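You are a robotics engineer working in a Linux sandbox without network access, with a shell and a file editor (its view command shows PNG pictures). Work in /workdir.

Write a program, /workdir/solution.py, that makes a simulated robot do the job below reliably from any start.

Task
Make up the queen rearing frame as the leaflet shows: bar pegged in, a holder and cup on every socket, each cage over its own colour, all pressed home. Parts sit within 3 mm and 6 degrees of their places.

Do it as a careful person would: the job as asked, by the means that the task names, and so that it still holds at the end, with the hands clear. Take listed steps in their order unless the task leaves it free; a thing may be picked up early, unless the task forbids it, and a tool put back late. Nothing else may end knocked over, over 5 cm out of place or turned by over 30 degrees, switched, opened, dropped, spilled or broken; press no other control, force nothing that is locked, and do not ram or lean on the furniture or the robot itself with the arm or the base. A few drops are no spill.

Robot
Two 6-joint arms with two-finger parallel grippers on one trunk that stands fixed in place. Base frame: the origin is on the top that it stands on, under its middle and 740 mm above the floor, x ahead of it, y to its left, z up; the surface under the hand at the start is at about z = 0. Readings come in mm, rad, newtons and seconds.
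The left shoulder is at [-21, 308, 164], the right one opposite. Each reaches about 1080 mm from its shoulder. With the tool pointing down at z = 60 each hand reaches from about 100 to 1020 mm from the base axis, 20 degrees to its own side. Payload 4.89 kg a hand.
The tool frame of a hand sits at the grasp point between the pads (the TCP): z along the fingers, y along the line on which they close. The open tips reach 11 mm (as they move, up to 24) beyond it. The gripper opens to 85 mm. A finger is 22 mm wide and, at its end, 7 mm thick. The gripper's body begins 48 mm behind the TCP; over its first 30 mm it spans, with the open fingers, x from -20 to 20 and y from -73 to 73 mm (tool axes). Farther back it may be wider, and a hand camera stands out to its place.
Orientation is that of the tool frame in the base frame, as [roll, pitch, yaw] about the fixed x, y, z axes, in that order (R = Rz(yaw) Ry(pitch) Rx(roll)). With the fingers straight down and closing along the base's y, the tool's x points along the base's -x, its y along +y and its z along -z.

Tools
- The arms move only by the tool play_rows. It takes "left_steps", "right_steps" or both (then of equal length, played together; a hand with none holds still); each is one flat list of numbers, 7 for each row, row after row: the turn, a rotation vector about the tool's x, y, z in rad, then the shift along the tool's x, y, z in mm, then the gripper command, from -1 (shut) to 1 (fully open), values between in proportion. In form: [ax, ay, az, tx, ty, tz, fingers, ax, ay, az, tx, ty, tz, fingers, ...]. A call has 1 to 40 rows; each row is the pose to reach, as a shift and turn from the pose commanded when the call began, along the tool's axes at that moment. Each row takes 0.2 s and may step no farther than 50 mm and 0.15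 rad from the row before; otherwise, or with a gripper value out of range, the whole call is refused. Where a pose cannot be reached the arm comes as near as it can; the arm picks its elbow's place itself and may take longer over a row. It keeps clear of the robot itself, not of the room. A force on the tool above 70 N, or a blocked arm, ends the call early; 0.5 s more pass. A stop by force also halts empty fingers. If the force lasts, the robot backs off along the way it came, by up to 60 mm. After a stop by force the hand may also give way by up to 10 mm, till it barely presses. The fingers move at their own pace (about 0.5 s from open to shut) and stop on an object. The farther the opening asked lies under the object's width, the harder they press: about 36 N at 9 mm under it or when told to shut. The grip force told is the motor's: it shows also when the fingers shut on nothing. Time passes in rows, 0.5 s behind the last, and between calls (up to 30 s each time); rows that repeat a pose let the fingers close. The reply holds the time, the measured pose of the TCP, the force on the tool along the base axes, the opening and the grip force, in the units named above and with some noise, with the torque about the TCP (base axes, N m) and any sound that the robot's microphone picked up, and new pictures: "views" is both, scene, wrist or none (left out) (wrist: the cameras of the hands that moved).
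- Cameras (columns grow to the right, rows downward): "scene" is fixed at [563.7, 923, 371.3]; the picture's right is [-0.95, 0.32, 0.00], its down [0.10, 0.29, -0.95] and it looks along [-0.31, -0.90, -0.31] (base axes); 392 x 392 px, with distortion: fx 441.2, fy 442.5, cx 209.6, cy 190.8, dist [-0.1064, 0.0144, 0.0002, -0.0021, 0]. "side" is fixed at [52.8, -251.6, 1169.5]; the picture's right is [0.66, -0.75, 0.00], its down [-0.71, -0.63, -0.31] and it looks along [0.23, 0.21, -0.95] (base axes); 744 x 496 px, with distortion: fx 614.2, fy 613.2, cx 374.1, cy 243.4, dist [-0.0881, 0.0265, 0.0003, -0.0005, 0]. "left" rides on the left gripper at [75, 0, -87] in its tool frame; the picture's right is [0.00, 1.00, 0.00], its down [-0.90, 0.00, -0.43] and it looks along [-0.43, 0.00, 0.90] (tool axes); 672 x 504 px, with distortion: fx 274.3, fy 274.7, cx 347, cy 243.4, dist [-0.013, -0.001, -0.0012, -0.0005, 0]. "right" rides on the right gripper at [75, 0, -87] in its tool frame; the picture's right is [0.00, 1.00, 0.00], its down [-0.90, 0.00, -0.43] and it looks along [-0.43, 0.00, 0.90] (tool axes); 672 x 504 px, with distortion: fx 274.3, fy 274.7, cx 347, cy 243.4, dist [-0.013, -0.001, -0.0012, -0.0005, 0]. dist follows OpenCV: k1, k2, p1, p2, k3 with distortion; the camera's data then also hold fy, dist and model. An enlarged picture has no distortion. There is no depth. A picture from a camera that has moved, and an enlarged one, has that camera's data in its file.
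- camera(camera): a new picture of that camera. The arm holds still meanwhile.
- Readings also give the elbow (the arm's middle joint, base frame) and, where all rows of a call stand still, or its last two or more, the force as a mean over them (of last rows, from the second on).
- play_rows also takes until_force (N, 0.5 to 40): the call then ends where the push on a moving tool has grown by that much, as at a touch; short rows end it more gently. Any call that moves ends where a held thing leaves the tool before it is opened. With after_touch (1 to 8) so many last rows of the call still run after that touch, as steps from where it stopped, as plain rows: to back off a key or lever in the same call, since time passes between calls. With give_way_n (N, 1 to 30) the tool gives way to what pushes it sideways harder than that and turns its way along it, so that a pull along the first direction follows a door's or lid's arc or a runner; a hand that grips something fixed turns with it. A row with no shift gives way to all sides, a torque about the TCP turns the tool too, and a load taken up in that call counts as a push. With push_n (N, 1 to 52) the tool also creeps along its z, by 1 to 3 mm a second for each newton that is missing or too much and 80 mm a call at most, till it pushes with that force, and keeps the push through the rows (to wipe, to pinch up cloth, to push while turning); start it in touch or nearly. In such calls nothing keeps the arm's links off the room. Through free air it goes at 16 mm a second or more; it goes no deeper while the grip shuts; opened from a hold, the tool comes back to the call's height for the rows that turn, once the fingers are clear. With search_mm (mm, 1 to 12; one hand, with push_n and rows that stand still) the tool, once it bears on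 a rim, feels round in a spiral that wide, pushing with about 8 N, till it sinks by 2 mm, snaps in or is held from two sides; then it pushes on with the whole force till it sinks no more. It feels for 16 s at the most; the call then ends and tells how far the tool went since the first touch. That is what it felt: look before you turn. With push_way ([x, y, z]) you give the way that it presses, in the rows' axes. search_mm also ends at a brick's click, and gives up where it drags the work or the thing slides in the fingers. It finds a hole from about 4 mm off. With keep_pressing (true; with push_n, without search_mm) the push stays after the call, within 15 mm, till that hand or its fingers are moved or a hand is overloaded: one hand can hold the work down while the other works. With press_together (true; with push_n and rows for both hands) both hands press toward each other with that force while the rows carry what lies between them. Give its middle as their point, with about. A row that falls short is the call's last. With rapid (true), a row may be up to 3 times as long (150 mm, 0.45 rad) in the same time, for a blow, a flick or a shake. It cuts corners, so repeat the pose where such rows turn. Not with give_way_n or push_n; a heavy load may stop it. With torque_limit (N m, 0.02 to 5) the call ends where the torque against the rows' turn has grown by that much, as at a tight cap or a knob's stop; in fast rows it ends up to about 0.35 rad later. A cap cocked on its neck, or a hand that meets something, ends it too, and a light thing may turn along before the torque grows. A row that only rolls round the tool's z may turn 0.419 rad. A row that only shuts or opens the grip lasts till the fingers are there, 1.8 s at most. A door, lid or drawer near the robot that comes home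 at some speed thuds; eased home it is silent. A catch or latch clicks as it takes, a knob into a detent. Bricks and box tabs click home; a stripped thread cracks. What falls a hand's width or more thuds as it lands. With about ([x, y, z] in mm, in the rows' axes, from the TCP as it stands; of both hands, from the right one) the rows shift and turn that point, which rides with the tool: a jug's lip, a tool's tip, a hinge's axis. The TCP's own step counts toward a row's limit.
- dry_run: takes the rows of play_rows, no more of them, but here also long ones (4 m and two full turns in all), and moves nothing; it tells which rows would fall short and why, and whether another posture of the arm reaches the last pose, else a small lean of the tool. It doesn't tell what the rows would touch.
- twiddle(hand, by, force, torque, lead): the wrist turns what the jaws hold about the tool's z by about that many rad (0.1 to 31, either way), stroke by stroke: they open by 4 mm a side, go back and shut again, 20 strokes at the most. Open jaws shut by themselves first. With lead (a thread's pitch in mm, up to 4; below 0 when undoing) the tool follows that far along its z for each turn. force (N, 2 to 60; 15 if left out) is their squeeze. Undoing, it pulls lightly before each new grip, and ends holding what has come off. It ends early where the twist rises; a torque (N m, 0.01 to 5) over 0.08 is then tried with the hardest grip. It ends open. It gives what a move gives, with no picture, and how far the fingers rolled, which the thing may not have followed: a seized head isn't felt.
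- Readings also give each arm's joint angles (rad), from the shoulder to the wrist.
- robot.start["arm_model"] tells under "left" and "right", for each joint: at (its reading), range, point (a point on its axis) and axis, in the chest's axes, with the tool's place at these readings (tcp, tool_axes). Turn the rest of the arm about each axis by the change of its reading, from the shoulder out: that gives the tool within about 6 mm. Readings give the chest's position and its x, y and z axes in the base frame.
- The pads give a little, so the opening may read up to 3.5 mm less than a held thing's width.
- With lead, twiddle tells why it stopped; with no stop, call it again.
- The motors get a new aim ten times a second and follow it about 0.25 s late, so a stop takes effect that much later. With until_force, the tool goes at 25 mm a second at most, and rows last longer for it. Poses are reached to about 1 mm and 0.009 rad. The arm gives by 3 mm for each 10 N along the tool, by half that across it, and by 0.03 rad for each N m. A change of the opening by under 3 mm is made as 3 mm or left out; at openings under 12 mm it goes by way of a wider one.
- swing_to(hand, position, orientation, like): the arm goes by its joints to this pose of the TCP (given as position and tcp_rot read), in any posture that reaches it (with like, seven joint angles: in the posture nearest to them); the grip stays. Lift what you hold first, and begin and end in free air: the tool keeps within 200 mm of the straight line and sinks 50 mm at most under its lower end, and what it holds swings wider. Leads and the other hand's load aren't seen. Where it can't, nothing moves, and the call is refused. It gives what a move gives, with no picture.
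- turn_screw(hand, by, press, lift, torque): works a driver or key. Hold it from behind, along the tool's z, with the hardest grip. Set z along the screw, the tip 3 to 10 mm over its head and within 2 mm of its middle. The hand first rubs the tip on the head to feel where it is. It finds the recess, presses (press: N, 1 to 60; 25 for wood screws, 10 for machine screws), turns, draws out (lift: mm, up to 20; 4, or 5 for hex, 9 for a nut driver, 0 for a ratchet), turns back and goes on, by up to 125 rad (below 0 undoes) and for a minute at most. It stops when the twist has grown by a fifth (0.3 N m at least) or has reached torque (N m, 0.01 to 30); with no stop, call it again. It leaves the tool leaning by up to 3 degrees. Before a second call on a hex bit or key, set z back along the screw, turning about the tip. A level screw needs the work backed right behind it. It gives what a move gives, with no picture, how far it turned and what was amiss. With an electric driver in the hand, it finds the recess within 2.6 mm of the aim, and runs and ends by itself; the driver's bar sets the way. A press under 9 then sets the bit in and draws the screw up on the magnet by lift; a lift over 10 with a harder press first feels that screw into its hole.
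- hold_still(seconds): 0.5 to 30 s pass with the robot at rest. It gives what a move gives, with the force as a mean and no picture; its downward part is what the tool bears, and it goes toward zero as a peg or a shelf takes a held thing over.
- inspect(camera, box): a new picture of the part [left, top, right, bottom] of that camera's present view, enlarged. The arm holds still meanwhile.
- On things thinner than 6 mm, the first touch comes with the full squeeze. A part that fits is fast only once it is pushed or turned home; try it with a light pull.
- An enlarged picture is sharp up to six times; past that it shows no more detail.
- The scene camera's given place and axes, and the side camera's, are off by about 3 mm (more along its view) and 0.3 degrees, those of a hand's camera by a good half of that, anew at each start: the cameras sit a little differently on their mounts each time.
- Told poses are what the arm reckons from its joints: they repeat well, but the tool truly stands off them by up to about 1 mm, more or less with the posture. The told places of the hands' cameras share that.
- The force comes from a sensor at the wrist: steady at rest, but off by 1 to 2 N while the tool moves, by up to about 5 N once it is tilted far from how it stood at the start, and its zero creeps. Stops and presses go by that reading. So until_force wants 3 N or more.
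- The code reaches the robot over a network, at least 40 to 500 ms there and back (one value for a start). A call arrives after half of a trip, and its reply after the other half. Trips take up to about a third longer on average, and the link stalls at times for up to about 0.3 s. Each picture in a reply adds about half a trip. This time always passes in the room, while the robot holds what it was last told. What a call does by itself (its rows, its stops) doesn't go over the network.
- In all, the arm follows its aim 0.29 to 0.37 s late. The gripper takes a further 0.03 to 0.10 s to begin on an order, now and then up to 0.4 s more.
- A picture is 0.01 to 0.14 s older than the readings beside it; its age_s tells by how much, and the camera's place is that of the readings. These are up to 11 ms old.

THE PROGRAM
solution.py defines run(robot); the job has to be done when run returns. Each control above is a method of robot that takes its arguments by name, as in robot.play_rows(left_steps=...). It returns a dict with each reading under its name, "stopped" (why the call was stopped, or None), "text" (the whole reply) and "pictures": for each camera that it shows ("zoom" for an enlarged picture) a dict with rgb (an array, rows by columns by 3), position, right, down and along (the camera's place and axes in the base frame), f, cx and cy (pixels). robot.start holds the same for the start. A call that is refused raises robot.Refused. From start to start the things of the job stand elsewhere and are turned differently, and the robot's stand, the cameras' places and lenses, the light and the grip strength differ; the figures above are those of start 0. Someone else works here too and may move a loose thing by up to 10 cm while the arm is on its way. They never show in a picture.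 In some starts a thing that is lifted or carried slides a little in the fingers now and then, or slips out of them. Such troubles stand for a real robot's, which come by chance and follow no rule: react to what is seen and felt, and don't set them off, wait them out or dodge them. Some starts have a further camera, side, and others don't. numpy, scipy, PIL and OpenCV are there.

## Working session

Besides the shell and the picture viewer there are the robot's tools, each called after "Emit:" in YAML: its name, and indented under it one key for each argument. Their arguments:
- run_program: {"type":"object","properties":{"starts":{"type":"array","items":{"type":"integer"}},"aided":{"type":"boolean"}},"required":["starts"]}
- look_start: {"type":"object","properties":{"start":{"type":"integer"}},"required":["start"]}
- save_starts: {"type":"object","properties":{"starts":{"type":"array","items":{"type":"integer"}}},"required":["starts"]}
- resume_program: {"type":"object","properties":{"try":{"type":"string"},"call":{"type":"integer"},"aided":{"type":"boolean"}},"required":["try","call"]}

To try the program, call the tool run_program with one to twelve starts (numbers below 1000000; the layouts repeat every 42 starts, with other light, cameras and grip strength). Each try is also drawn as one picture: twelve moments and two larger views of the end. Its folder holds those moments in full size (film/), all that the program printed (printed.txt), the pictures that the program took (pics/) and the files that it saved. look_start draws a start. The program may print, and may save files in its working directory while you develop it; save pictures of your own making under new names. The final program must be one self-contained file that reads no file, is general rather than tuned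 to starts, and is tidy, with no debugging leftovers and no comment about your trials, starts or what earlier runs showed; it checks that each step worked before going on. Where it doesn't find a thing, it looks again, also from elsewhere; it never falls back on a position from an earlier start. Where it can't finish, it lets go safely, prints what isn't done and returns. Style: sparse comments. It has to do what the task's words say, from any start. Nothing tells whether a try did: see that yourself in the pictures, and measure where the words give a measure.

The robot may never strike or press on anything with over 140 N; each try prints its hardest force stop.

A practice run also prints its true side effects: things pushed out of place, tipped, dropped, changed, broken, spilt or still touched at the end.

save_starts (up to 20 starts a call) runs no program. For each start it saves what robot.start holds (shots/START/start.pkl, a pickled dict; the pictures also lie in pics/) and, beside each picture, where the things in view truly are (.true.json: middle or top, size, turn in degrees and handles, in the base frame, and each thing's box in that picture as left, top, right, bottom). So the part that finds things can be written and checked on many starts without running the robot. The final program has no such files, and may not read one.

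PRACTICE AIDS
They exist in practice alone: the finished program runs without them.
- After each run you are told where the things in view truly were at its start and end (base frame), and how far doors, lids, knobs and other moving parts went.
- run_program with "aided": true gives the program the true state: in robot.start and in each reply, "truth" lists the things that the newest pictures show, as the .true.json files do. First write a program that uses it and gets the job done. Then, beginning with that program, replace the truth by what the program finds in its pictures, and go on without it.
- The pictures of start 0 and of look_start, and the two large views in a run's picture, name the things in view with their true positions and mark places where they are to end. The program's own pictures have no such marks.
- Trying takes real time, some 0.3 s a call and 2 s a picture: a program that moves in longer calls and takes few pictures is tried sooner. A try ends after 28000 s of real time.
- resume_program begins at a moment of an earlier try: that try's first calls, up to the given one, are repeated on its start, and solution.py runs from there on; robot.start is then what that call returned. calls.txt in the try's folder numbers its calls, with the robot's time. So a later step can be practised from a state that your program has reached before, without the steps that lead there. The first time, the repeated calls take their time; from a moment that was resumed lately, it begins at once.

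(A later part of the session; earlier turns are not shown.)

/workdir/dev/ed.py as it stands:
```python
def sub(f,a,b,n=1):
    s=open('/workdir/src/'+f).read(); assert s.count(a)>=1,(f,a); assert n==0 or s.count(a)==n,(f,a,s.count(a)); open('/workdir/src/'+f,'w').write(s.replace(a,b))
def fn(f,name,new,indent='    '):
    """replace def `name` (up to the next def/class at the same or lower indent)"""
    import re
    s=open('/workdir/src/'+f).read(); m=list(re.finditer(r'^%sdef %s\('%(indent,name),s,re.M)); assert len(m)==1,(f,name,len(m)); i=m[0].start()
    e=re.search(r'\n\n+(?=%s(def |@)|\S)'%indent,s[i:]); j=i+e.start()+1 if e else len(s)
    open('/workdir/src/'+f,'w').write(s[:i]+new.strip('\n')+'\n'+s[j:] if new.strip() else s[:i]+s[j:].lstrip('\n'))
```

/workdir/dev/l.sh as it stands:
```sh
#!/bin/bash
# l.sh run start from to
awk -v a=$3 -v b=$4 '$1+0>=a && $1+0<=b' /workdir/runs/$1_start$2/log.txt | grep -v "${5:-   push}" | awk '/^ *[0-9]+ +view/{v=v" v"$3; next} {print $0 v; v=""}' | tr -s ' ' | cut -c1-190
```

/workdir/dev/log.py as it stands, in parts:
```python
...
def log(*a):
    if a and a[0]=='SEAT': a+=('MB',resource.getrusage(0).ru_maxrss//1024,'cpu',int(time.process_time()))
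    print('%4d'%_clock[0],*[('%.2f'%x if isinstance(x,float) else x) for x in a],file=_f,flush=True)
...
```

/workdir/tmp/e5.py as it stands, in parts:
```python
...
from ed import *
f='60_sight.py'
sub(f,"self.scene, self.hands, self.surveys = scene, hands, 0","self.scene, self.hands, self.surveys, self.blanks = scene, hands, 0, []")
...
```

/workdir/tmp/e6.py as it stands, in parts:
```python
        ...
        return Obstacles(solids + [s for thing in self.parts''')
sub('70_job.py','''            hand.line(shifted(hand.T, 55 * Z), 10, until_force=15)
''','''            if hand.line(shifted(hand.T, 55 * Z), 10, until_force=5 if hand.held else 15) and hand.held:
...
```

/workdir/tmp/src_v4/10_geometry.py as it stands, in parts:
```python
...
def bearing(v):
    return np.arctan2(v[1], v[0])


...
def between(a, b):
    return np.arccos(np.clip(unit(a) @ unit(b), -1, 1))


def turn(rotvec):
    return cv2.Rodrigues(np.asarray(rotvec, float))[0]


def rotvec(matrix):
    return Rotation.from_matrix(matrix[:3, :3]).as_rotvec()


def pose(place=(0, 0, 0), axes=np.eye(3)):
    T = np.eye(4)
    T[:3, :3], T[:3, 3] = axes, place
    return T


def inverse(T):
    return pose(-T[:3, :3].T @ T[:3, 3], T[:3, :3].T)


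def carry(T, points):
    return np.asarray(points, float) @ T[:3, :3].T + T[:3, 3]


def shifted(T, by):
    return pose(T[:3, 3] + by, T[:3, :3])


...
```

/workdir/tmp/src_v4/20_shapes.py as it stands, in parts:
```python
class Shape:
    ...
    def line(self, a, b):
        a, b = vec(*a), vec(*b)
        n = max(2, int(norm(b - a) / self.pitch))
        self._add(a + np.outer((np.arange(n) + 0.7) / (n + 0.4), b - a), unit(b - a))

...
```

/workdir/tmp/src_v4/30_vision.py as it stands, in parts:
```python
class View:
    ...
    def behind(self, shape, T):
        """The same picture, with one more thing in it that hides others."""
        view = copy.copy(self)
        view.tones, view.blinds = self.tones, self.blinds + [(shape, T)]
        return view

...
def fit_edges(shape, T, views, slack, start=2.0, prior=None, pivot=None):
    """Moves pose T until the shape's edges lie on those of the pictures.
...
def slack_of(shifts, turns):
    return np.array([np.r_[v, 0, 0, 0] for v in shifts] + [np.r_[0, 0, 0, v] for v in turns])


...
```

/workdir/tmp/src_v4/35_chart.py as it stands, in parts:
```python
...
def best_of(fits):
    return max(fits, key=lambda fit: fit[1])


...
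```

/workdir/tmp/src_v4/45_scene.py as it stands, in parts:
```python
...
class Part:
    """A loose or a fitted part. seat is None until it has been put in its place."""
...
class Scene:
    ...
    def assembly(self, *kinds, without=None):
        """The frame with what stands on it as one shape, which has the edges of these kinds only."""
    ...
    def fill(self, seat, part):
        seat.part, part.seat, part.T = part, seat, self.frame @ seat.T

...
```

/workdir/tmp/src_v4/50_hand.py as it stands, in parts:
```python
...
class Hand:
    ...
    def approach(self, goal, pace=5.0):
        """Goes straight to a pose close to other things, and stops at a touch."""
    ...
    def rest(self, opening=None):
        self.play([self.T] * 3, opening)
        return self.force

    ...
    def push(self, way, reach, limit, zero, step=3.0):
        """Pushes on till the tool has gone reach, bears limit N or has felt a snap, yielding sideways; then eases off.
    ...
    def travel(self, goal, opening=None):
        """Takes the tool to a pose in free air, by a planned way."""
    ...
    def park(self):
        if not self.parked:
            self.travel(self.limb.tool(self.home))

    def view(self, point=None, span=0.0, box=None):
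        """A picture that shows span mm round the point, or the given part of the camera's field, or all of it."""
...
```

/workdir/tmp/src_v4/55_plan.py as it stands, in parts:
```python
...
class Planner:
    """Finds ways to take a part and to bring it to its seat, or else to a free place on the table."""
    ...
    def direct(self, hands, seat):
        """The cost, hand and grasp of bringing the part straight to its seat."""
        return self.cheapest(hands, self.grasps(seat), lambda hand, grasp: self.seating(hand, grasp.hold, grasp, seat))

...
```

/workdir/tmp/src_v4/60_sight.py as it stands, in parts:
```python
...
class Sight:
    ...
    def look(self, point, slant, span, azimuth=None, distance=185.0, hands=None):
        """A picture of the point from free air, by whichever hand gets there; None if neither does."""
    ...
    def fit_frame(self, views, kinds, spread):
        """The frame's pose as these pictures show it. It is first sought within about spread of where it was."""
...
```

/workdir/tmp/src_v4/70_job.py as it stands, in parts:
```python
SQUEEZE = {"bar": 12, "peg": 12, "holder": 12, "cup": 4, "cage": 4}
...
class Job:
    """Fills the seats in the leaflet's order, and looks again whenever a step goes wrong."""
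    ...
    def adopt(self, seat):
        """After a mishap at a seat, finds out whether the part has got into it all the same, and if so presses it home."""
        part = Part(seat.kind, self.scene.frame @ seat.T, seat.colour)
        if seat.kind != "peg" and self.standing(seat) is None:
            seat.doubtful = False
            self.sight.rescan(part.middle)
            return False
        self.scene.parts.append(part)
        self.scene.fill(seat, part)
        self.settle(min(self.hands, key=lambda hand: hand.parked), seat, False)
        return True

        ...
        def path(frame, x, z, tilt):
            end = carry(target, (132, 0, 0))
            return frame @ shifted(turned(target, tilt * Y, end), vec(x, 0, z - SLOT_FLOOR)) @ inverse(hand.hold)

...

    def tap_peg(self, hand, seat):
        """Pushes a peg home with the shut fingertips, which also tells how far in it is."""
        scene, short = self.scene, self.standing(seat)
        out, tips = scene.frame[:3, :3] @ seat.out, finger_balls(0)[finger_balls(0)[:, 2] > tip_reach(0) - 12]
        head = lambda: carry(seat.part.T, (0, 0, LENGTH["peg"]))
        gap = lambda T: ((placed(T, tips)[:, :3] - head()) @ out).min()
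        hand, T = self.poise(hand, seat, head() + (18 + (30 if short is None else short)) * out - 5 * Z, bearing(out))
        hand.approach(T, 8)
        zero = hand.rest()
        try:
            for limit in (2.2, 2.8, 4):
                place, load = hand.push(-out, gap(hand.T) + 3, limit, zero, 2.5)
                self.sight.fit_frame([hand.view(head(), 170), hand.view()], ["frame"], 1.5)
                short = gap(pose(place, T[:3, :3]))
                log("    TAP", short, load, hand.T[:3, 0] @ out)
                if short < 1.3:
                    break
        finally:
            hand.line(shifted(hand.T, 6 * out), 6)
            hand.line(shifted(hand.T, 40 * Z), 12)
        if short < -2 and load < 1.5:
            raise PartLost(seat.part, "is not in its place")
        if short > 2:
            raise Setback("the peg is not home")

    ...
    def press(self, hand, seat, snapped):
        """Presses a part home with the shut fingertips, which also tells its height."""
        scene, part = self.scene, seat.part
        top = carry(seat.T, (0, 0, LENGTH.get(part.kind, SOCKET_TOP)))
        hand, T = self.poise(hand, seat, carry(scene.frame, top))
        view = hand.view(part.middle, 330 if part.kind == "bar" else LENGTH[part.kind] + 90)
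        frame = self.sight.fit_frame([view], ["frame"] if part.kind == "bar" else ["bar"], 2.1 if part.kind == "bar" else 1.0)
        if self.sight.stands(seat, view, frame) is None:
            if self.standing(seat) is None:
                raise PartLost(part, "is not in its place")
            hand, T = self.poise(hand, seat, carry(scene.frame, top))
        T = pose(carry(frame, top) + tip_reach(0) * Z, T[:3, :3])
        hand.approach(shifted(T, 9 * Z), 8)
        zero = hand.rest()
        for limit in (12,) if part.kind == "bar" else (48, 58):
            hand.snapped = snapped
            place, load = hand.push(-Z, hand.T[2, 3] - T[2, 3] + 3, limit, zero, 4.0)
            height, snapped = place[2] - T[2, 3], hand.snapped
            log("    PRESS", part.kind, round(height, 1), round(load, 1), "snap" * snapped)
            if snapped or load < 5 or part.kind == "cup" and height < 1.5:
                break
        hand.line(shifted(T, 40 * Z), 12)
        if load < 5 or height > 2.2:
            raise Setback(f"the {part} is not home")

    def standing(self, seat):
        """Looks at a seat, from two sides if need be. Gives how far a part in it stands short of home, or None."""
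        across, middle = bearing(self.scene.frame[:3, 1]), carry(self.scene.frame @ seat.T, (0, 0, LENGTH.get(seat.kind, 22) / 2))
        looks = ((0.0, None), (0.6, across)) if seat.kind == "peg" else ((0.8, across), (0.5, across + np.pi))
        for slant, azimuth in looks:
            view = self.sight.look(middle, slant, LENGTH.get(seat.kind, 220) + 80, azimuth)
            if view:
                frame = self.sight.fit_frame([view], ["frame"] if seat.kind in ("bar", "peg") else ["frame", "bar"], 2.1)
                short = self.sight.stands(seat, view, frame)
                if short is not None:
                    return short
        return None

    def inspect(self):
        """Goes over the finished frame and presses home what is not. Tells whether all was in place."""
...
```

```bash
cd /workdir; sed -n 120,240p src/20_shapes.py; sed -n 1,135p src/45_scene.py; ls dev; grep -n "view 233" runs/032_start7/log.txt;  grep -n "view 226" runs/032_start13/log.txt; grep -n "view 255" runs/032_start4/log.txt
```

```text
def make_leaflet():
    s = Shape(5.0)
    s.box((0, -212, -8), (308, 212, 0))
    s.line((0, -210, 0), (0, 210, 0))
    for y in (-210, 210):
        s.line((0, y, 0), (290, y, 0))
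    return s


def make_frame():
    s = Shape(2.0)
    s.box((-FRAME_END, -FRAME_HALF, 12), (FRAME_END, FRAME_HALF, RAIL_TOP))
    for end, slot in SLOTS:
        inner, outer, wall = end * POST_IN, end * POST_OUT, end * FRAME_END
        s.box((end * 85, -60, 0), (end * 125, 60, 12))
        s.box((inner, -FRAME_HALF, RAIL_TOP), (outer, FRAME_HALF, SLOT_FLOOR))
        s.box((outer, -FRAME_HALF, RAIL_TOP), (wall, FRAME_HALF, 78))
        s.line((wall, -FRAME_HALF, 78), (wall, FRAME_HALF, 78))
        for side in (1, -1):
            y = side * FRAME_HALF
            s.box((inner, side * slot, SLOT_FLOOR), (outer, y, POST_TOP))
            s.line((inner, y, POST_TOP), (outer, y, POST_TOP))
            s.line((inner, y, RAIL_TOP), (inner, y, POST_TOP))
            s.line((wall, y, 12), (wall, y, 78))
            s.line((outer, y, 78), (wall, y, 78))
            s.line((0, y, RAIL_TOP), (inner, y, RAIL_TOP))
            s.line((0, y, 12), (wall, y, 12))
            s.circle((end * HOLE_X, y, HOLE_Z), 3.6, X, Z)
            for x in (inner, outer):
                s.line((x, side * (slot + 3), POST_TOP), (x, y, POST_TOP))
    return s


def make_slots():
    s = make_frame()
    s.points, s.tangents = np.zeros((0, 3)), np.zeros((0, 3))
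    for (end, slot), side in itertools.product(SLOTS, (1, -1)):
        inner, outer = end * POST_IN, end * POST_OUT
        s.line((inner, side * (slot + 3), POST_TOP), (outer, side * (slot + 3), POST_TOP))
        s.line((inner, side * slot, SLOT_FLOOR), (inner, side * slot, 74))
        s.line((inner, side * (slot + 3), POST_TOP), (inner, side * slot, 74))
    return s


def make_bar():
    s = Shape(1.6)
    s.box((-132, -10, 0), (109, 10, 12))
    s.box((109, -6, 0), (132, 6, 12))
    for z in (0, 12):
        s.line((-132, -10, z), (-132, 10, z))
        s.line((132, -6, z), (132, 6, z))
        for side in (1, -1):
            s.line((109, 6 * side, z), (132, 6 * side, z))
            s.line((109, 6 * side, z), (109, 10 * side, z))
            s.line((-132, 10 * side, z), (-106, 10 * side, z))
    for side in (1, -1):
        s.line((-105, 10 * side, 0), (109, 10 * side, 0))
    for x in SOCKETS:
        s.box((x - 12, -10, 12), (x + 12, 10, 15))
        s.lathe([(15, 8.1), (SOCKET_TOP, 8.1)], (x, 0), outlined=False)
        s.circle((x, 0, SOCKET_TOP), 8.1)
        s.circle((x, 0, SOCKET_TOP), 6.2)
        for side in (1, -1):
            s.line((x + 17 * side, -10, 12), (x + 17 * side, 10, 12))
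            s.line((x + 12 * side, -10, 15), (x + 12 * side, 10, 15))
            s.line((x - 12, 10 * side, 15), (x + 12, 10 * side, 15))
            s.line((x + 12 * side, 10, 12), (x + 22 * side, 10, 12))
            s.line((x + 12 * side, -10, 12), (x + 22 * side, -10, 12))
            for y in (-10, 10):
                s.line((x + 17 * side, y, 0), (x + 17 * side, y, 12))
    return s


def make_peg():
    s = Shape(1.0)
    s.box((-7, -7, 41), (7, 7, 59), edges=True)
    s.lathe([(0, 1.5), (5, 3), (41, 3)])
    s.circle((0, 0, 0), 1.5)
    return s


def make_holder():
    s = Shape(0.8)
    s.lathe([(0, 4.0), (1.5, 5.0), (6.8, 5.0)])
    s.lathe([(6.8, 8.0), (19.8, 8.0), (21, 7.15)])
    for z, r in ((0, 4.0), (6.8, 8.0), (21, 7.15), (21, 5.15)):
        s.circle((0, 0, z), r)
    return s


def make_cup():
    s = Shape(0.7)
    s.lathe([(0, 3.0), (1.4, 4.0), (7, 4.0)])
    s.lathe([(7, 5.8), (17.1, 5.8)])
    for z, r in ((0, 3.0), (7, 5.8), (17.1, 5.8), (17.1, 4.5)):
        s.circle((0, 0, z), r)
    return s


def make_cage():
    s = Shape(1.2)
    s.lathe([(0, 11.75), (11.1, 11.75)])
    s.lathe([(11.1, 11.5), (59.9, 11.5)])
    s.lathe([(59.9, 11.75), (66.5, 11.75), (68, 10.7)])
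    for z, r in ((0, 11.75), (0, 9.8), (68, 10.7)):
        s.circle((0, 0, z), r)
    for z in (11.1, 59.9):
        s.circle((0, 0, z), 11.75, pitch=0.6)
    return s


MATS = make_mat([(-90, 12.5, 14)], (-40, 40)), make_mat([(-60, 12, 14), (50, 7.2, 18)])
BOARD = make_leaflet()
FRAME, SLOT_EDGES, BAR = make_frame(), make_slots(), make_bar()
SHAPES = {"frame": FRAME, "bar": BAR, "peg": make_peg(), "holder": make_holder(), "cup": make_cup(), "cage": make_cage()}


LENGTH = {"peg": 59.0, "holder": 21.0, "cup": 17.0, "cage": 68.0}
RADIUS = {"peg": 7.0, "holder": 8.0, "cup": 6.0, "cage": 11.8}
# What a patch of each colour may be, and the least area that it has then.
TINTS = {"blue": (["cage"], 350), "green": (["cage"], 350), "red": (["cage"], 350), "yellow": (["cage"], 350),
         "orange": (["cup", "peg"], 35), "white": (["holder", "cage"], 70)}
# Each part on a socket: the height of its lower end over the bar's underside, and how far it goes in.
STACK = ("holder", 15.2, 6.8), ("cup", 29.2, 7.0), ("cage", 15.0, 31.3)
FLIP = pose(axes=turn(np.pi * Z))
SURE, CERTAIN = 0.3, 0.43  # the share of a thing's edges that must be found, when it is sought and when it is checked
ARM_FOOT = (78, 0, 29), (102, 29, 190)  # its flange, and the zone that the robot keeps its hands out of
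TRUNK = [drum(np.eye(4), 55, 0, 90), block(np.eye(4), (-130, -45, 30), (93, 45, 107)),
         block(pose((0, 0, 60), turn(-0.25 * Y)), (-50, -45, 0), (50, 45, 900))]


class Seat:
    """A part's place on the frame. The part comes in from the way out, and meets its mate at depth from home."""

    def __init__(self, kind, name, T, out, depth, colour=None, needs=None):
        self.kind, self.name, self.T, self.out, self.depth = kind, name, T, out, depth
        self.colour, self.needs, self.part, self.tries, self.doubtful = colour, needs, None, 0, False


def make_seats():
    """All places, in the leaflet's order."""
    bar = Seat("bar", "the bar", pose((0, 0, SLOT_FLOOR)), Z, POST_TOP - SLOT_FLOOR)
    pegs = [Seat("peg", f"the peg at the {name} end", pose((x, 41 - FRAME_HALF, HOLE_Z), axes_along(-Y, X)), -Y, 41, needs=bar)
            for name, x in (("white", -HOLE_X), ("blue", HOLE_X))]
    seats, under = [bar] + pegs, [bar] * len(SOCKETS)
    for kind, z, depth in STACK:
        under = [Seat(kind, f"the {kind} on {colour}", pose((x, 0, SLOT_FLOOR + z)), Z, depth, colour if kind == "cage" else None, below)
                 for colour, x, below in zip(COLOURS, SOCKETS, under)]
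        seats += under
    return seats


class Part:
    """A loose or a fitted part. seat is None until it has been put in its place."""

    def __init__(self, kind, T, colour=None):
        self.kind, self.T, self.colour, self.shape = kind, T, colour, SHAPES[kind]
        self.seat, self.troubles = None, 0

    def __str__(self):
        return f"{self.colour} cage" if self.colour else self.kind

    @property
    def middle(self):
        return carry(self.T, (0, 0, LENGTH.get(self.kind, 22) / 2))

    def solids(self):
        return solids_of(self.shape, self.T)

    def balls(self):
        if self.kind == "bar":
            return rod((-122, 0, 9), (122, 0, 9), 14, 15)
        return rod((0, 0, RADIUS[self.kind] / 2), (0, 0, LENGTH[self.kind] - RADIUS[self.kind] / 2), RADIUS[self.kind], 6)


class Patch:
    """A patch of colour on the table that has not been made out yet."""

    def __init__(self, tint, points):
        self.tint, self.points, self.middle = tint, points, points.mean(0)

    def is_like(self, other):
        return self.tint == other.tint and norm(self.middle - other.middle) < 8

    def solids(self):
        cells = np.unique(np.rint(self.points[:, :2] / 10), axis=0) * 10
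        return [drum(np.eye(4), 8, 0, 26 if self.tint in ("orange", "white") else 33, at) for at in cells]


def solids_of(shape, T):
    return [block(T, *box) for box in shape.boxes] + [drum(T, *barrel) for barrel in shape.barrels]


def ball_hull(ball):
    return ball[:3] + ball[3] * 1.1 * np.array([unit(vec(*p)) for p in itertools.product((-1, 0, 1), repeat=3) if any(p)])


def fit_bar(guess, views):
    level = pose(guess[:3, 3] * (1, 1, 0), turn(bearing(guess[:3, 0]) * Z))
    starts = [guess] + [level @ pose((x, 0, z)) for x in (-4, 0, 4) for z in (0, MAT_TOP)]
    return best_of(fit_edges(BAR, T, views, slack_of(8 * np.eye(3), 0.1 * np.eye(3)), 4.0) for T in starts)


class Scene:
    """What is known to stand where."""

    def __init__(self):
        self.bench = self.easel = self.frame = None
        self.mats, self.parts, self.patches, self.feet, self.seats = {}, [], [], [], make_seats()

    def move_frame(self, T):
        self.frame = T
        for seat in self.seats:
            if seat.part:
                seat.part.T = T @ seat.T

    def assembly(self, *kinds, without=None):
        """The frame with what stands on it as one shape, which has the edges of these kinds only."""
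        shape = Shape(1.0)
        shape.mount(FRAME, (0, 0, 0), "frame" in kinds)
        for seat in self.seats:
            if seat.part and seat.kind != "peg" and seat is not without:
                shape.mount(seat.part.shape, seat.T[:3, 3], seat.kind in kinds)
        return shape

    def fill(self, seat, part):
        seat.part, part.seat, part.T = part, seat, self.frame @ seat.T

    def forget(self, part):
        self.parts = [other for other in self.parts if other is not part]
        if part.seat:
            part.seat.part = part.seat = None

    def loose(self):
        return [part for part in self.parts if part.seat is None]

    def obstacles(self, without=()):
        solids = TRUNK + [block(np.eye(4), (-2000, -2000, -200), (2000, 2000, -GRAZE))]
        solids += [drum(np.eye(4), *size, foot) for foot in self.feet for size in ARM_FOOT]
        if self.bench is None:
            return Obstacles(solids + [block(np.eye(4), (0, -800, 0), (900, 800, 90)), block(np.eye(4), (540, -400, 0), (900, 400, 240))])
        solids += [solid for thing in [*self.mats.items(), *self.fixed()] for solid in solids_of(*thing)]
        solids += [block(self.easel, (5, -212, 0), (170, 212, 4)), block(self.easel, (140, -212, 0), (170, 212, 240))]
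        solids += [solid for seat in self.seats if seat.doubtful and not seat.part for solid in solids_of(SHAPES[seat.kind], self.frame @ seat.T)]
        return Obstacles(solids + [s for thing in self.parts + self.patches if thing not in without for s in thing.solids()])

    def level(self, point):
        """The height of the table or the mat at a point."""
        return MAT_TOP * any((np.abs(carry(inverse(T), point)[:2]) < MAT_HALF).all() for T in self.mats.values())

    def fixed(self):
        return [(BOARD, self.easel @ LEAFLET)] + ([] if self.frame is None else [(FRAME, self.frame)])
base0.py
e1.py
e10.py
e11.py
e12.py
e2.py
e3.py
e4.py
e40.py
e41.py
e5.py
e6.py
e7.py
e8.py
e9.py
ecommon.py
ed.py
l.sh
lib.py
log.py
mont.py
rec.py
rect.py
resume.py
show.py
spy.py
sum.py
826:2047         view 233 look call 1149
847:2025         view 226 look call 1164
903:2427         view 255 look call 1256
```

```bash
cd /workdir; cat dev/resume.py; python3 - <<'E'
import sys; sys.path.insert(0,'dev')
from ed import *
fn('60_sight.py','stands','''
    def stands(self, seat, views, frame):
        """The pose of the seat's part in these pictures, reckoned from home (z is the way out), or None if it is not seen there."""
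        home = frame @ seat.T
        x, y, out = home[:3, :3].T
        slack = slack_of([3 * out, 0.7 * x, 0.7 * y], [0.03 * x, 0.03 * y] + [0.15 * out] * (seat.kind == "peg"))
        depths, spins = (np.arange(0, 16, 2.5), np.arange(-2, 4) * np.pi / 12) if seat.kind == "peg" else ((0, 2.5, 5, 8), [0])
        starts = [home @ pose(depth * Z, turn(spin * Z)) for depth in depths for spin in spins]
        views = [view.behind(self.scene.assembly(without=seat), frame) for view in views]
        T, share = best_of(fit_edges(SHAPES[seat.kind], start, views, slack, 1.5) for start in starts)
        off = inverse(home) @ T
        log("    stands", off[:3, 3], rotvec(off) * 57.3, round(share, 2))
        return off if share > CERTAIN and norm(off[:2, 3]) < 2.5 and between(off[:3, 2], Z) < 0.12 else None
''')
sub('70_job.py','self.sight.stands(seat, view, frame) is None','self.sight.stands(seat, [view], frame) is None')
fn('70_job.py','standing','''
    def standing(self, seat):
        """Looks at a seat, from two sides if need be. Gives the pose of a part in it, reckoned from home, or None."""
        across, middle = bearing(self.scene.frame[:3, 1]), carry(self.scene.frame @ seat.T, (0, 0, LENGTH.get(seat.kind, 22) / 2))
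        looks = ([(0, None), (0.8, across)], [(0.4, across + 1)]) if seat.kind == "peg" else ([(0.8, across)], [(0.5, across + np.pi)])
        for ways in looks:
            views = [view for slant, azimuth in ways if (view := self.sight.look(middle, slant, LENGTH.get(seat.kind, 220) + 80, azimuth))]
            if views:
                frame = self.sight.fit_frame(views, ["frame"] if seat.kind in ("bar", "peg") else ["frame", "bar"], 2.1)
                off = self.sight.stands(seat, views, frame)
                if off is not None:
                    return off
        return None
''')
sub('70_job.py','''    def tap_peg(self, hand, seat):
        """Pushes a peg home with the shut fingertips, which also tells how far in it is."""
        scene, short = self.scene, self.standing(seat)
''','''    def pinch_peg(self, seat):
        """Turns a peg's head square to the frame by closing the fingers on it."""
        _, hand, grasp = Planner(self.scene, seat.part).direct(self.hands, seat)
        if hand is None:
            return
        log("   pinch", hand.name, grasp.T[:3, 2], grasp.hold[:3, 2], grasp.hold[:3, 3], grasp.opening)
        hand.other.park()
        hand.travel(shifted(grasp.T, 45 * grasp.up), grasp.opening)
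        hand.approach(seat.part.T @ inverse(grasp.hold), 8)
        zero = hand.rest()
        hand.rest(grasp.width - SQUEEZE["peg"])
        hand.push(-seat.part.T[:3, 2], 1.5, 2.2, zero, 1.0)
        hand.rest(grasp.opening)
        hand.line(shifted(hand.T, 45 * grasp.up), 8)

    def tap_peg(self, hand, seat, short):
        """Pushes a peg home with the shut fingertips, which also tells how far in it is."""
        scene = self.scene
''')
sub('70_job.py','(18 + (30 if short is None else short))','(18 + short)')
E
cat > dev/e42.py <<'E'
def restore(robot,run):
    job=Job(robot); sc=job.scene; run='/workdir/runs/'+run
    S=pickle.load(open(run+'/scenes.pkl','rb')); V=[m for m in pickle.load(open(run+'/views.pkl','rb')) if m['clock']<=robot.start['clock']+1]
    s=[k for k in S if k['clock']<=robot.start['clock']][-1]
    sc.bench,sc.easel,sc.mats,sc.frame=s['bench'],s['easel'],dict(zip(MATS,s['mats'])),V[-1]['frame']
    for h in job.hands: h.mount=[m for m in V if m['hand']==h.name][-1]['mount']
    for i in V[-1]['seated']: p=Part(sc.seats[i].kind,np.eye(4),sc.seats[i].colour); sc.parts.append(p); sc.fill(sc.seats[i],p)
    return job
def run(robot):
    job=restore(robot,RUN)
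    for seat in job.scene.seats[2:0:-1]:
        for i in range(8):
            try:
                off=job.standing(seat)
                log('   LOOKED',seat.name,_pegs)
                if i%3==2: job.tap_peg(min(job.hands,key=lambda h:h.parked),seat,0)
                else: job.pinch_peg(seat)
            except Setback as e: log('SETBACK',e)
E
echo 'RUN="032_start7"' > tmp/r.py; ./build.sh dev dev/e42.py tmp/r.py; sed -n 1148,1153p runs/032_start7/calls.txt
```

```text
_init=Hand.__init__
def _resumed(self,robot,name,scene):
    _init(self,robot,name,scene)
1148 2037.3 s play_rows
1149 2042.8 s play_rows
1150 2047.2 s play_rows
1151 2047.3 s inspect
1152 2052.3 s play_rows
1153 2054.3 s play_rows
```

Emit:
resume_program:
  try: "032_start7"
  call: 1151
  aided: true

```text
start 7: the program ran to its end; ended at 2502 s after 193 calls; force stops 0; side effects: none; picture: runs/039_start7/film.png
truly, at the start (base frame, mm): rearing frame middle [370.0, 30.0, 41.0], turned -90.0 degrees; cell bar middle [487.0, 379.0, 19.0], turned 98.0 degrees; locking peg middle [334.0, 391.0, 15.0], turned -26.0 degrees; locking peg middle [342.0, 225.0, 15.0], turned 24.0 degrees; cell cup middle [502.0, -346.0, 17.0], turned 56.0 degrees; cell cup middle [304.0, -319.0, 17.0], turned -153.0 degrees; cell cup middle [339.0, -250.0, 17.0], turned -163.0 degrees; cell cup middle [372.0, -210.0, 17.0], turned -122.0 degrees; cell cup middle [490.0, -252.0, 17.0], turned 111.0 degrees; cup holder middle [169.0, 352.0, 8.0], turned 136.0 degrees; queen cage middle [522.0, -306.0, 20.0], turned 4.0 degrees; cup holder middle [186.0, 435.0, 8.0], turned -66.0 degrees; queen cage middle [444.0, -293.0, 20.0], turned 30.0 degrees; cup holder middle [226.0, 327.0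, 8.0], turned -140.0 degrees; queen cage middle [436.0, -135.0, 20.0], turned 115.0 degrees; cup holder middle [190.0, 161.0, 8.0], turned 118.0 degrees
truly, at the end (base frame, mm): rearing frame middle [379.0, 26.0, 41.0], turned -89.0 degrees; cell bar middle [379.0, 26.0, 61.0], turned -89.0 degrees; locking peg middle [373.0, -95.0, 66.0], turned -91.0 degrees; locking peg middle [370.0, 148.0, 66.0], turned -88.0 degrees; cell cup middle [378.0, 113.0, 88.0], turned -50.0 degrees; cell cup middle [379.0, 70.0, 88.0], turned 116.0 degrees; cell cup middle [380.0, -18.0, 88.0], turned -67.0 degrees; cell cup middle [380.0, -62.0, 88.0], turned 164.0 degrees; cell cup middle [379.0, 25.0, 88.0], turned 72.0 degrees; cup holder middle [379.0, 26.0, 76.0], turned 76.0 degrees; queen cage middle [378.0, 114.0, 99.0], turned 123.0 degrees; cup holder middle [378.0, 114.0, 76.0], turned 63.0 degrees; queen cage middle [379.0, 70.0, 99.0], turned -176.0 degrees; cup holder middle [378.0, 70.0, 76.0], turned 46.0 degrees; queen cage middle [379.0, 26.0, 99.0], turned -3.0 degrees; cup holder middle [380.0, -62.0, 76.0], turned 61.0 degrees
```

```bash
cd /workdir; dev/l.sh 039 7 0 9999 | cut -c1-170
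```

```text
2048 TRUE PEGS [([363.0, -93.0, 66.0], 9), ([367.0, 151.0, 66.0], 9)] travel look
2052 frame [-0.1 -0.8 0.6] -0.34 0.76 v0 v1
2052 stands [ 1. -0.1 0.4] [0.2 0.6 9.1] 0.69
2052 LOOKED the peg at the blue end [9, 9]
2052 pinch right [ 0.3 -0. -1. ] [ 1. -0. -0.3] [-53.7 -0. 32.2] 23.00
2066 short [332.7 -93.3 49.4] [333. -93.3 109.3] [ 0.1 -0. 2.8 3.2 0.9 0.4] [-0.2 -1.3 2. ]
2066 SETBACK the right hand met something
2066 rise
2077 frame [ 1.4 -0.2 -0.1] -0.25 0.63 v2 v3
2077 stands [-0.1 -0. 0.8] [0.1 1.2 9.4] 0.59
2077 LOOKED the peg at the blue end [9, 9]
2077 pinch right [ 0.3 -0. -1. ] [ 1. -0. -0.3] [-53.7 0. 32.2] 23.00
2092 stopped: stopped in row 25 (right hand): the force on the tool changed by as mu [333.9 -92.4 99.2] [-2.4 0.1 3.6]
2092 short [333.5 -93.3 49.4] [333.9 -92.4 99.2] [1. 0.6 1.7 1.2 2.4 1.3] [-2.4 0.1 3.6]
2092 SETBACK the right hand met something
2092 rise
2094 TRUE PEGS [([363.0, -93.0, 66.0], 2), ([367.0, 151.0, 66.0], 9)] line set_fingers
2094 rise
2105 frame [-1.1 0. 0.9] 0.19 0.72 v4 v5
2105 stands [0. 1. 1.8] [ 2.1 0.3 -0.5] 0.63
2105 LOOKED the peg at the blue end [2, 9]
2126 TRUE PEGS [([363.0, -93.0, 66.0], 0), ([367.0, 151.0, 66.0], 9)] nudge push
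2130 frame [ 0.1 -0. 0.1] 0.31 0.82 v6 v7
2130 TAP 0.62 2.75 1.00
2131 TRUE PEGS [([363.0, -93.0, 66.0], 2), ([367.0, 151.0, 66.0], 9)] line tap_peg
2140 frame [-0. 0.1 0.9] -0.23 0.74 v8 v9
2140 stands [ 0.9 -0.3 0.1] [ 0.4 -0.3 -0.5] 0.65
2140 LOOKED the peg at the blue end [2, 9]
2140 pinch right [ 0.3 -0. -1. ] [ 1. -0. -0.3] [-53.7 -0. 32.2] 23.00
2154 short [333. -93.4 49.4] [333. -93.2 108.8] [ 0.1 -0. 2.8 3.2 0.9 0.4] [-0.5 -1. 2.4]
2154 SETBACK the right hand met something
2154 rise
2165 frame [-0.8 0.1 0.5] 0.18 0.66 v10 v11
2165 stands [ 0. -0.6 0.1] [0.1 1.1 0.5] 0.83
2165 LOOKED the peg at the blue end [2, 9]
2165 pinch right [ 0.3 -0. -1. ] [ 1. -0. -0.3] [-53.7 0. 32.2] 23.00
2179 short [332.6 -93.4 49.4] [332.6 -93.4 109. ] [ 0.1 -0. 2.8 3.2 0.9 0.4] [ 0.3 -1.4 3.1]
2179 SETBACK the right hand met something
2179 rise
2190 frame [ 1.7 -0.1 -0.3] -0.13 0.66 v12 v13
2190 stands [-0.5 -0.6 1. ] [0.1 1.2 0.2] 0.78
2190 LOOKED the peg at the blue end [2, 9]
2210 TRUE PEGS [([364.0, -93.0, 66.0], 0), ([367.0, 151.0, 66.0], 10)] nudge push
2212 TRUE PEGS [([364.0, -93.0, 66.0], 0), ([367.0, 151.0, 66.0], 9)] nudge push
2212 frame [-0.4 0. 0.1] 0.14 0.77 v14 v15
2212 TAP 0.42 3.72 1.00
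2214 TRUE PEGS [([364.0, -93.0, 66.0], 2), ([367.0, 151.0, 66.0], 9)] line tap_peg
2223 frame [-0.6 0.1 0.9] -0.01 0.74 v16 v17
2223 stands [ 0.9 -0.3 0.1] [ 0.4 -0.3 -1. ] 0.67
2223 LOOKED the peg at the blue end [2, 9]
2223 pinch right [ 0.3 -0. -1. ] [ 1. -0. -0.3] [-53.7 0. 32.2] 23.00
2239 TRUE PEGS [([364.0, -93.0, 66.0], 12), ([367.0, 151.0, 66.0], 9)] line approach
2239 stopped: stopped in row 27 (right hand): the force on the tool changed by as mu [333.6 -92.8 97.8] [-2.6 0.6 2.3]
2239 short [333.3 -93.4 49.4] [333.6 -92.8 97.8] [1. 0.6 1.7 1.1 2.4 1.4] [-2.6 0.6 2.3]
2239 SETBACK the right hand met something
2239 rise
2241 TRUE PEGS [([363.0, -93.0, 66.0], 3), ([367.0, 151.0, 66.0], 9)] line set_fingers
2241 rise
2252 frame [ 0.1 -0.1 0.5] 0.02 0.70 v18 v19
2252 stands [0.3 1. 0.5] [ 2.3 1. -1.7] 0.84
2252 LOOKED the peg at the blue end [3, 9]
2252 pinch right [ 0.3 -0. -1. ] [ 1. -0. -0.3] [-53.7 0. 32.2] 23.00
2266 short [333.4 -93.5 49.4] [333.4 -93. 108.6] [ 0.1 -0. 2.8 3.2 0.9 0.4] [ 0.1 -1.5 2. ]
2266 SETBACK the right hand met something
2271 TRUE PEGS [([373.0, -96.0, 66.0], 10), ([367.0, 148.0, 66.0], 9)] travel park
2278 frame [ 3.5 -1.7 -0.1] 1.99 0.64 v20 v21
2278 stands [ 0.5 -0.5 0.4] [-0.7 1. 8.1] 0.76
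2278 LOOKED the peg at the white end [10, 9]
2278 pinch left [ 0.3 0. -1. ] [ 1. -0. -0.3] [-53.7 -0. 32.2] 23.00
2294 TRUE PEGS [([373.0, -96.0, 66.0], 10), ([367.0, 148.0, 66.0], 8)] line approach
2294 stopped: stopped in row 24 (left hand): the force on the tool changed by as muc [336.8 146.9 100.1] [ 2.8 -0.4 1.9]
2294 short [336.8 147.5 49.4] [336.8 146.9 100.1] [0.9 0.4 1.9 1.4 2.4 1.2] [ 2.8 -0.4 1.9]
2294 SETBACK the left hand met something
2294 rise
2295 TRUE PEGS [([373.0, -96.0, 66.0], 10), ([367.0, 148.0, 66.0], 3)] line set_fingers
2295 rise
2306 frame [0.9 0.2 0.5] 0.57 0.74 v22 v23
2306 stands [ 0.2 -0.1 1.5] [-0.7 0.3 0.8] 0.74
2306 LOOKED the peg at the white end [10, 3]
2306 pinch left [ 0.3 0. -1. ] [ 1. -0. -0.3] [-53.7 -0. 32.2] 23.00
2322 TRUE PEGS [([373.0, -96.0, 66.0], 10), ([367.0, 148.0, 66.0], 12)] line approach
2322 stopped: stopped in row 25 (left hand): the force on the tool changed by as muc [337.1 147. 99. ] [ 3.5 -0.9 2.2]
2322 short [336.5 147.2 49.4] [337.1 147. 99. ] [0.9 0.5 1.9 1.3 2.4 1.2] [ 3.5 -0.9 2.2]
2322 SETBACK the left hand met something
2322 rise
2323 TRUE PEGS [([373.0, -96.0, 66.0], 10), ([366.0, 148.0, 66.0], 2)] line set_fingers
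2323 rise
2334 frame [-0.1 0.1 0.3] 0.03 0.73 v24 v25
2334 stands [-0.1 -0.8 1.5] [-1.9 0.8 0.6] 0.75
2334 LOOKED the peg at the white end [10, 2]
2355 TRUE PEGS [([373.0, -96.0, 66.0], 10), ([367.0, 147.0, 66.0], 0)] nudge push
2358 frame [ 1.3 0. -0. ] -0.24 0.64 v26 v27
2358 TAP -0.34 2.88 1.00
2359 TRUE PEGS [([373.0, -96.0, 66.0], 10), ([369.0, 147.0, 66.0], 2)] line tap_peg
2368 frame [-0.4 0.4 0.5] -0.25 0.69 v28 v29
2368 stands [0.7 1.1 1.5] [ 0.5 -0.3 1.9] 0.66
2368 LOOKED the peg at the white end [10, 2]
2368 pinch left [ 0.3 0. -1. ] [ 1. -0. -0.3] [-53.7 -0. 32.2] 23.00
2384 TRUE PEGS [([373.0, -96.0, 66.0], 10), ([369.0, 148.0, 66.0], 9)] line approach
2384 stopped: stopped in row 25 (left hand): the force on the tool changed by as muc [338.2 147.9 99.4] [ 3. -0.5 2.1]
2384 short [338.2 148.1 49.4] [338.2 147.9 99.4] [0.9 0.5 1.9 1.3 2.4 1.3] [ 3. -0.5 2.1]
2384 SETBACK the left hand met something
2384 rise
2386 TRUE PEGS [([373.0, -96.0, 66.0], 10), ([368.0, 148.0, 66.0], 2)] line set_fingers
2386 rise
2396 frame [-0.2 -0.1 0.5] -0.05 0.67 v30 v31
2396 stands [-0.2 -0.9 0.5] [-2.1 1.4 0.3] 0.82
2396 LOOKED the peg at the white end [10, 2]
2396 pinch left [ 0.3 0. -1. ] [ 1. -0. -0.3] [-53.7 0. 32.2] 23.00
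2413 TRUE PEGS [([373.0, -96.0, 66.0], 10), ([369.0, 148.0, 66.0], 14)] line approach
2413 stopped: stopped in row 26 (left hand): the force on the tool changed by as muc [338.5 148. 97.7] [ 2.8 -0.6 2.2]
2413 short [338.1 147.9 49.4] [338.5 148. 97.7] [0.9 0.5 1.9 1.2 2.4 1.3] [ 2.8 -0.6 2.2]
2413 SETBACK the left hand met something
2413 rise
2414 TRUE PEGS [([373.0, -96.0, 66.0], 10), ([368.0, 148.0, 66.0], 3)] line set_fingers
2414 rise
2417 TRUE PEGS [([373.0, -96.0, 66.0], 10), ([368.0, 148.0, 66.0], 5)] rest set_fingers
2422 TRUE PEGS [([373.0, -96.0, 66.0], 10), ([368.0, 148.0, 66.0], 6)] travel look
2424 frame [ 0.3 -0.2 0.7] 0.13 0.70 v32 v33
2424 stands [ 0. -1. 1.5] [-1.9 0.5 3.7] 0.71
2424 LOOKED the peg at the white end [10, 6]
2445 TRUE PEGS [([373.0, -96.0, 66.0], 10), ([369.0, 148.0, 66.0], 7)] nudge push
2449 frame [ 0.7 0. -0. ] -0.22 0.63 v34 v35
2449 TAP -0.50 3.68 1.00
2450 TRUE PEGS [([373.0, -95.0, 66.0], 10), ([371.0, 148.0, 66.0], 9)] line tap_peg
2459 frame [0.1 0.2 0.4] -0.31 0.72 v36 v37
2459 stands [0.4 0.7 1.4] [-0. -0. 9.8] 0.63
2459 LOOKED the peg at the white end [10, 9]
2459 pinch left [ 0.3 0. -1. ] [ 1. -0. -0.3] [-53.7 0. 32.2] 23.00
2475 TRUE PEGS [([373.0, -95.0, 66.0], 10), ([370.0, 148.0, 66.0], 12)] line approach
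2475 stopped: stopped in row 26 (left hand): the force on the tool changed by as muc [340.1 148.5 98. ] [2.5 0.1 1.7]
2475 short [340.1 148.3 49.4] [340.1 148.5 98. ] [0.9 0.5 1.9 1.2 2.4 1.3] [2.5 0.1 1.7]
2475 SETBACK the left hand met something
2475 rise
2477 TRUE PEGS [([373.0, -95.0, 66.0], 10), ([370.0, 148.0, 66.0], 10)] line set_fingers
2477 rise
2487 frame [0. 0. 0.6] 0.06 0.73 v38 v39
2487 stands [ 0.4 -0.9 1.5] [-1.8 0.4 7.4] 0.68
2487 LOOKED the peg at the white end [10, 10]
2487 pinch left [ 0.3 0. -1. ] [ 1. -0. -0.3] [-53.7 0. 32.2] 23.00
2501 short [339.9 148.2 49.4] [339.8 148.1 111.5] [-0. -0.3 2.8 2.8 0.9 0.2] [-0.2 1. -2.6]
2501 SETBACK the left hand met something
```

```bash
cd /workdir; python3 - <<'E'
import sys; sys.path.insert(0,'dev')
from ed import *
sub('70_job.py','hand.approach(seat.part.T @ inverse(grasp.hold), 8)','hand.approach(grasp.T, 8)')
E
sed -i 's/for i in range(8):/for i in range(10):/; s/if i%3==2:/if i%2==1:/' dev/e42.py; ./build.sh dev dev/e42.py tmp/r.py
```

```text
(no output)
```

Emit:
resume_program:
  try: "032_start7"
  call: 1151
  aided: true

```text
start 7: the program ran to its end; ended at 2598 s after 218 calls; force stops 0; side effects: none; picture: runs/040_start7/film.png
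truly, at the start (base frame, mm): rearing frame middle [370.0, 30.0, 41.0], turned -90.0 degrees; cell bar middle [487.0, 379.0, 19.0], turned 98.0 degrees; locking peg middle [334.0, 391.0, 15.0], turned -26.0 degrees; locking peg middle [342.0, 225.0, 15.0], turned 24.0 degrees; cell cup middle [502.0, -346.0, 17.0], turned 56.0 degrees; cell cup middle [304.0, -319.0, 17.0], turned -153.0 degrees; cell cup middle [339.0, -250.0, 17.0], turned -163.0 degrees; cell cup middle [372.0, -210.0, 17.0], turned -122.0 degrees; cell cup middle [490.0, -252.0, 17.0], turned 111.0 degrees; cup holder middle [169.0, 352.0, 8.0], turned 136.0 degrees; queen cage middle [522.0, -306.0, 20.0], turned 4.0 degrees; cup holder middle [186.0, 435.0, 8.0], turned -66.0 degrees; queen cage middle [444.0, -293.0, 20.0], turned 30.0 degrees; cup holder middle [226.0, 327.0, 8.0], turned -140.0 degrees; queen cage middle [436.0, -135.0, 20.0], turned 115.0 degrees; cup holder middle [190.0, 161.0, 8.0], turned 118.0 degrees
truly, at the end (base frame, mm): rearing frame middle [404.0, 18.0, 41.0], turned -76.0 degrees; cell bar middle [404.0, 18.0, 61.0], turned -76.0 degrees; locking peg middle [425.0, -102.0, 66.0], turned -90.0 degrees; locking peg middle [365.0, 134.0, 66.0], turned -75.0 degrees; cell cup middle [383.0, 103.0, 88.0], turned -66.0 degrees; queen cage middle [383.0, 103.0, 99.0], turned 137.0 degrees; cup holder middle [383.0, 103.0, 76.0], turned 76.0 degrees; queen cage middle [393.0, 61.0, 99.0], turned -163.0 degrees; queen cage middle [404.0, 18.0, 99.0], turned 10.0 degrees; queen cage middle [415.0, -25.0, 99.0], turned 93.0 degrees; queen cage middle [425.0, -68.0, 99.0], turned -44.0 degrees; queen rearing parts board middle [380.0, 335.0, 8.0], turned -90.0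 degrees; queen rearing leaflet middle [635.0, 30.0, 133.0], turned -90.0 degrees
```

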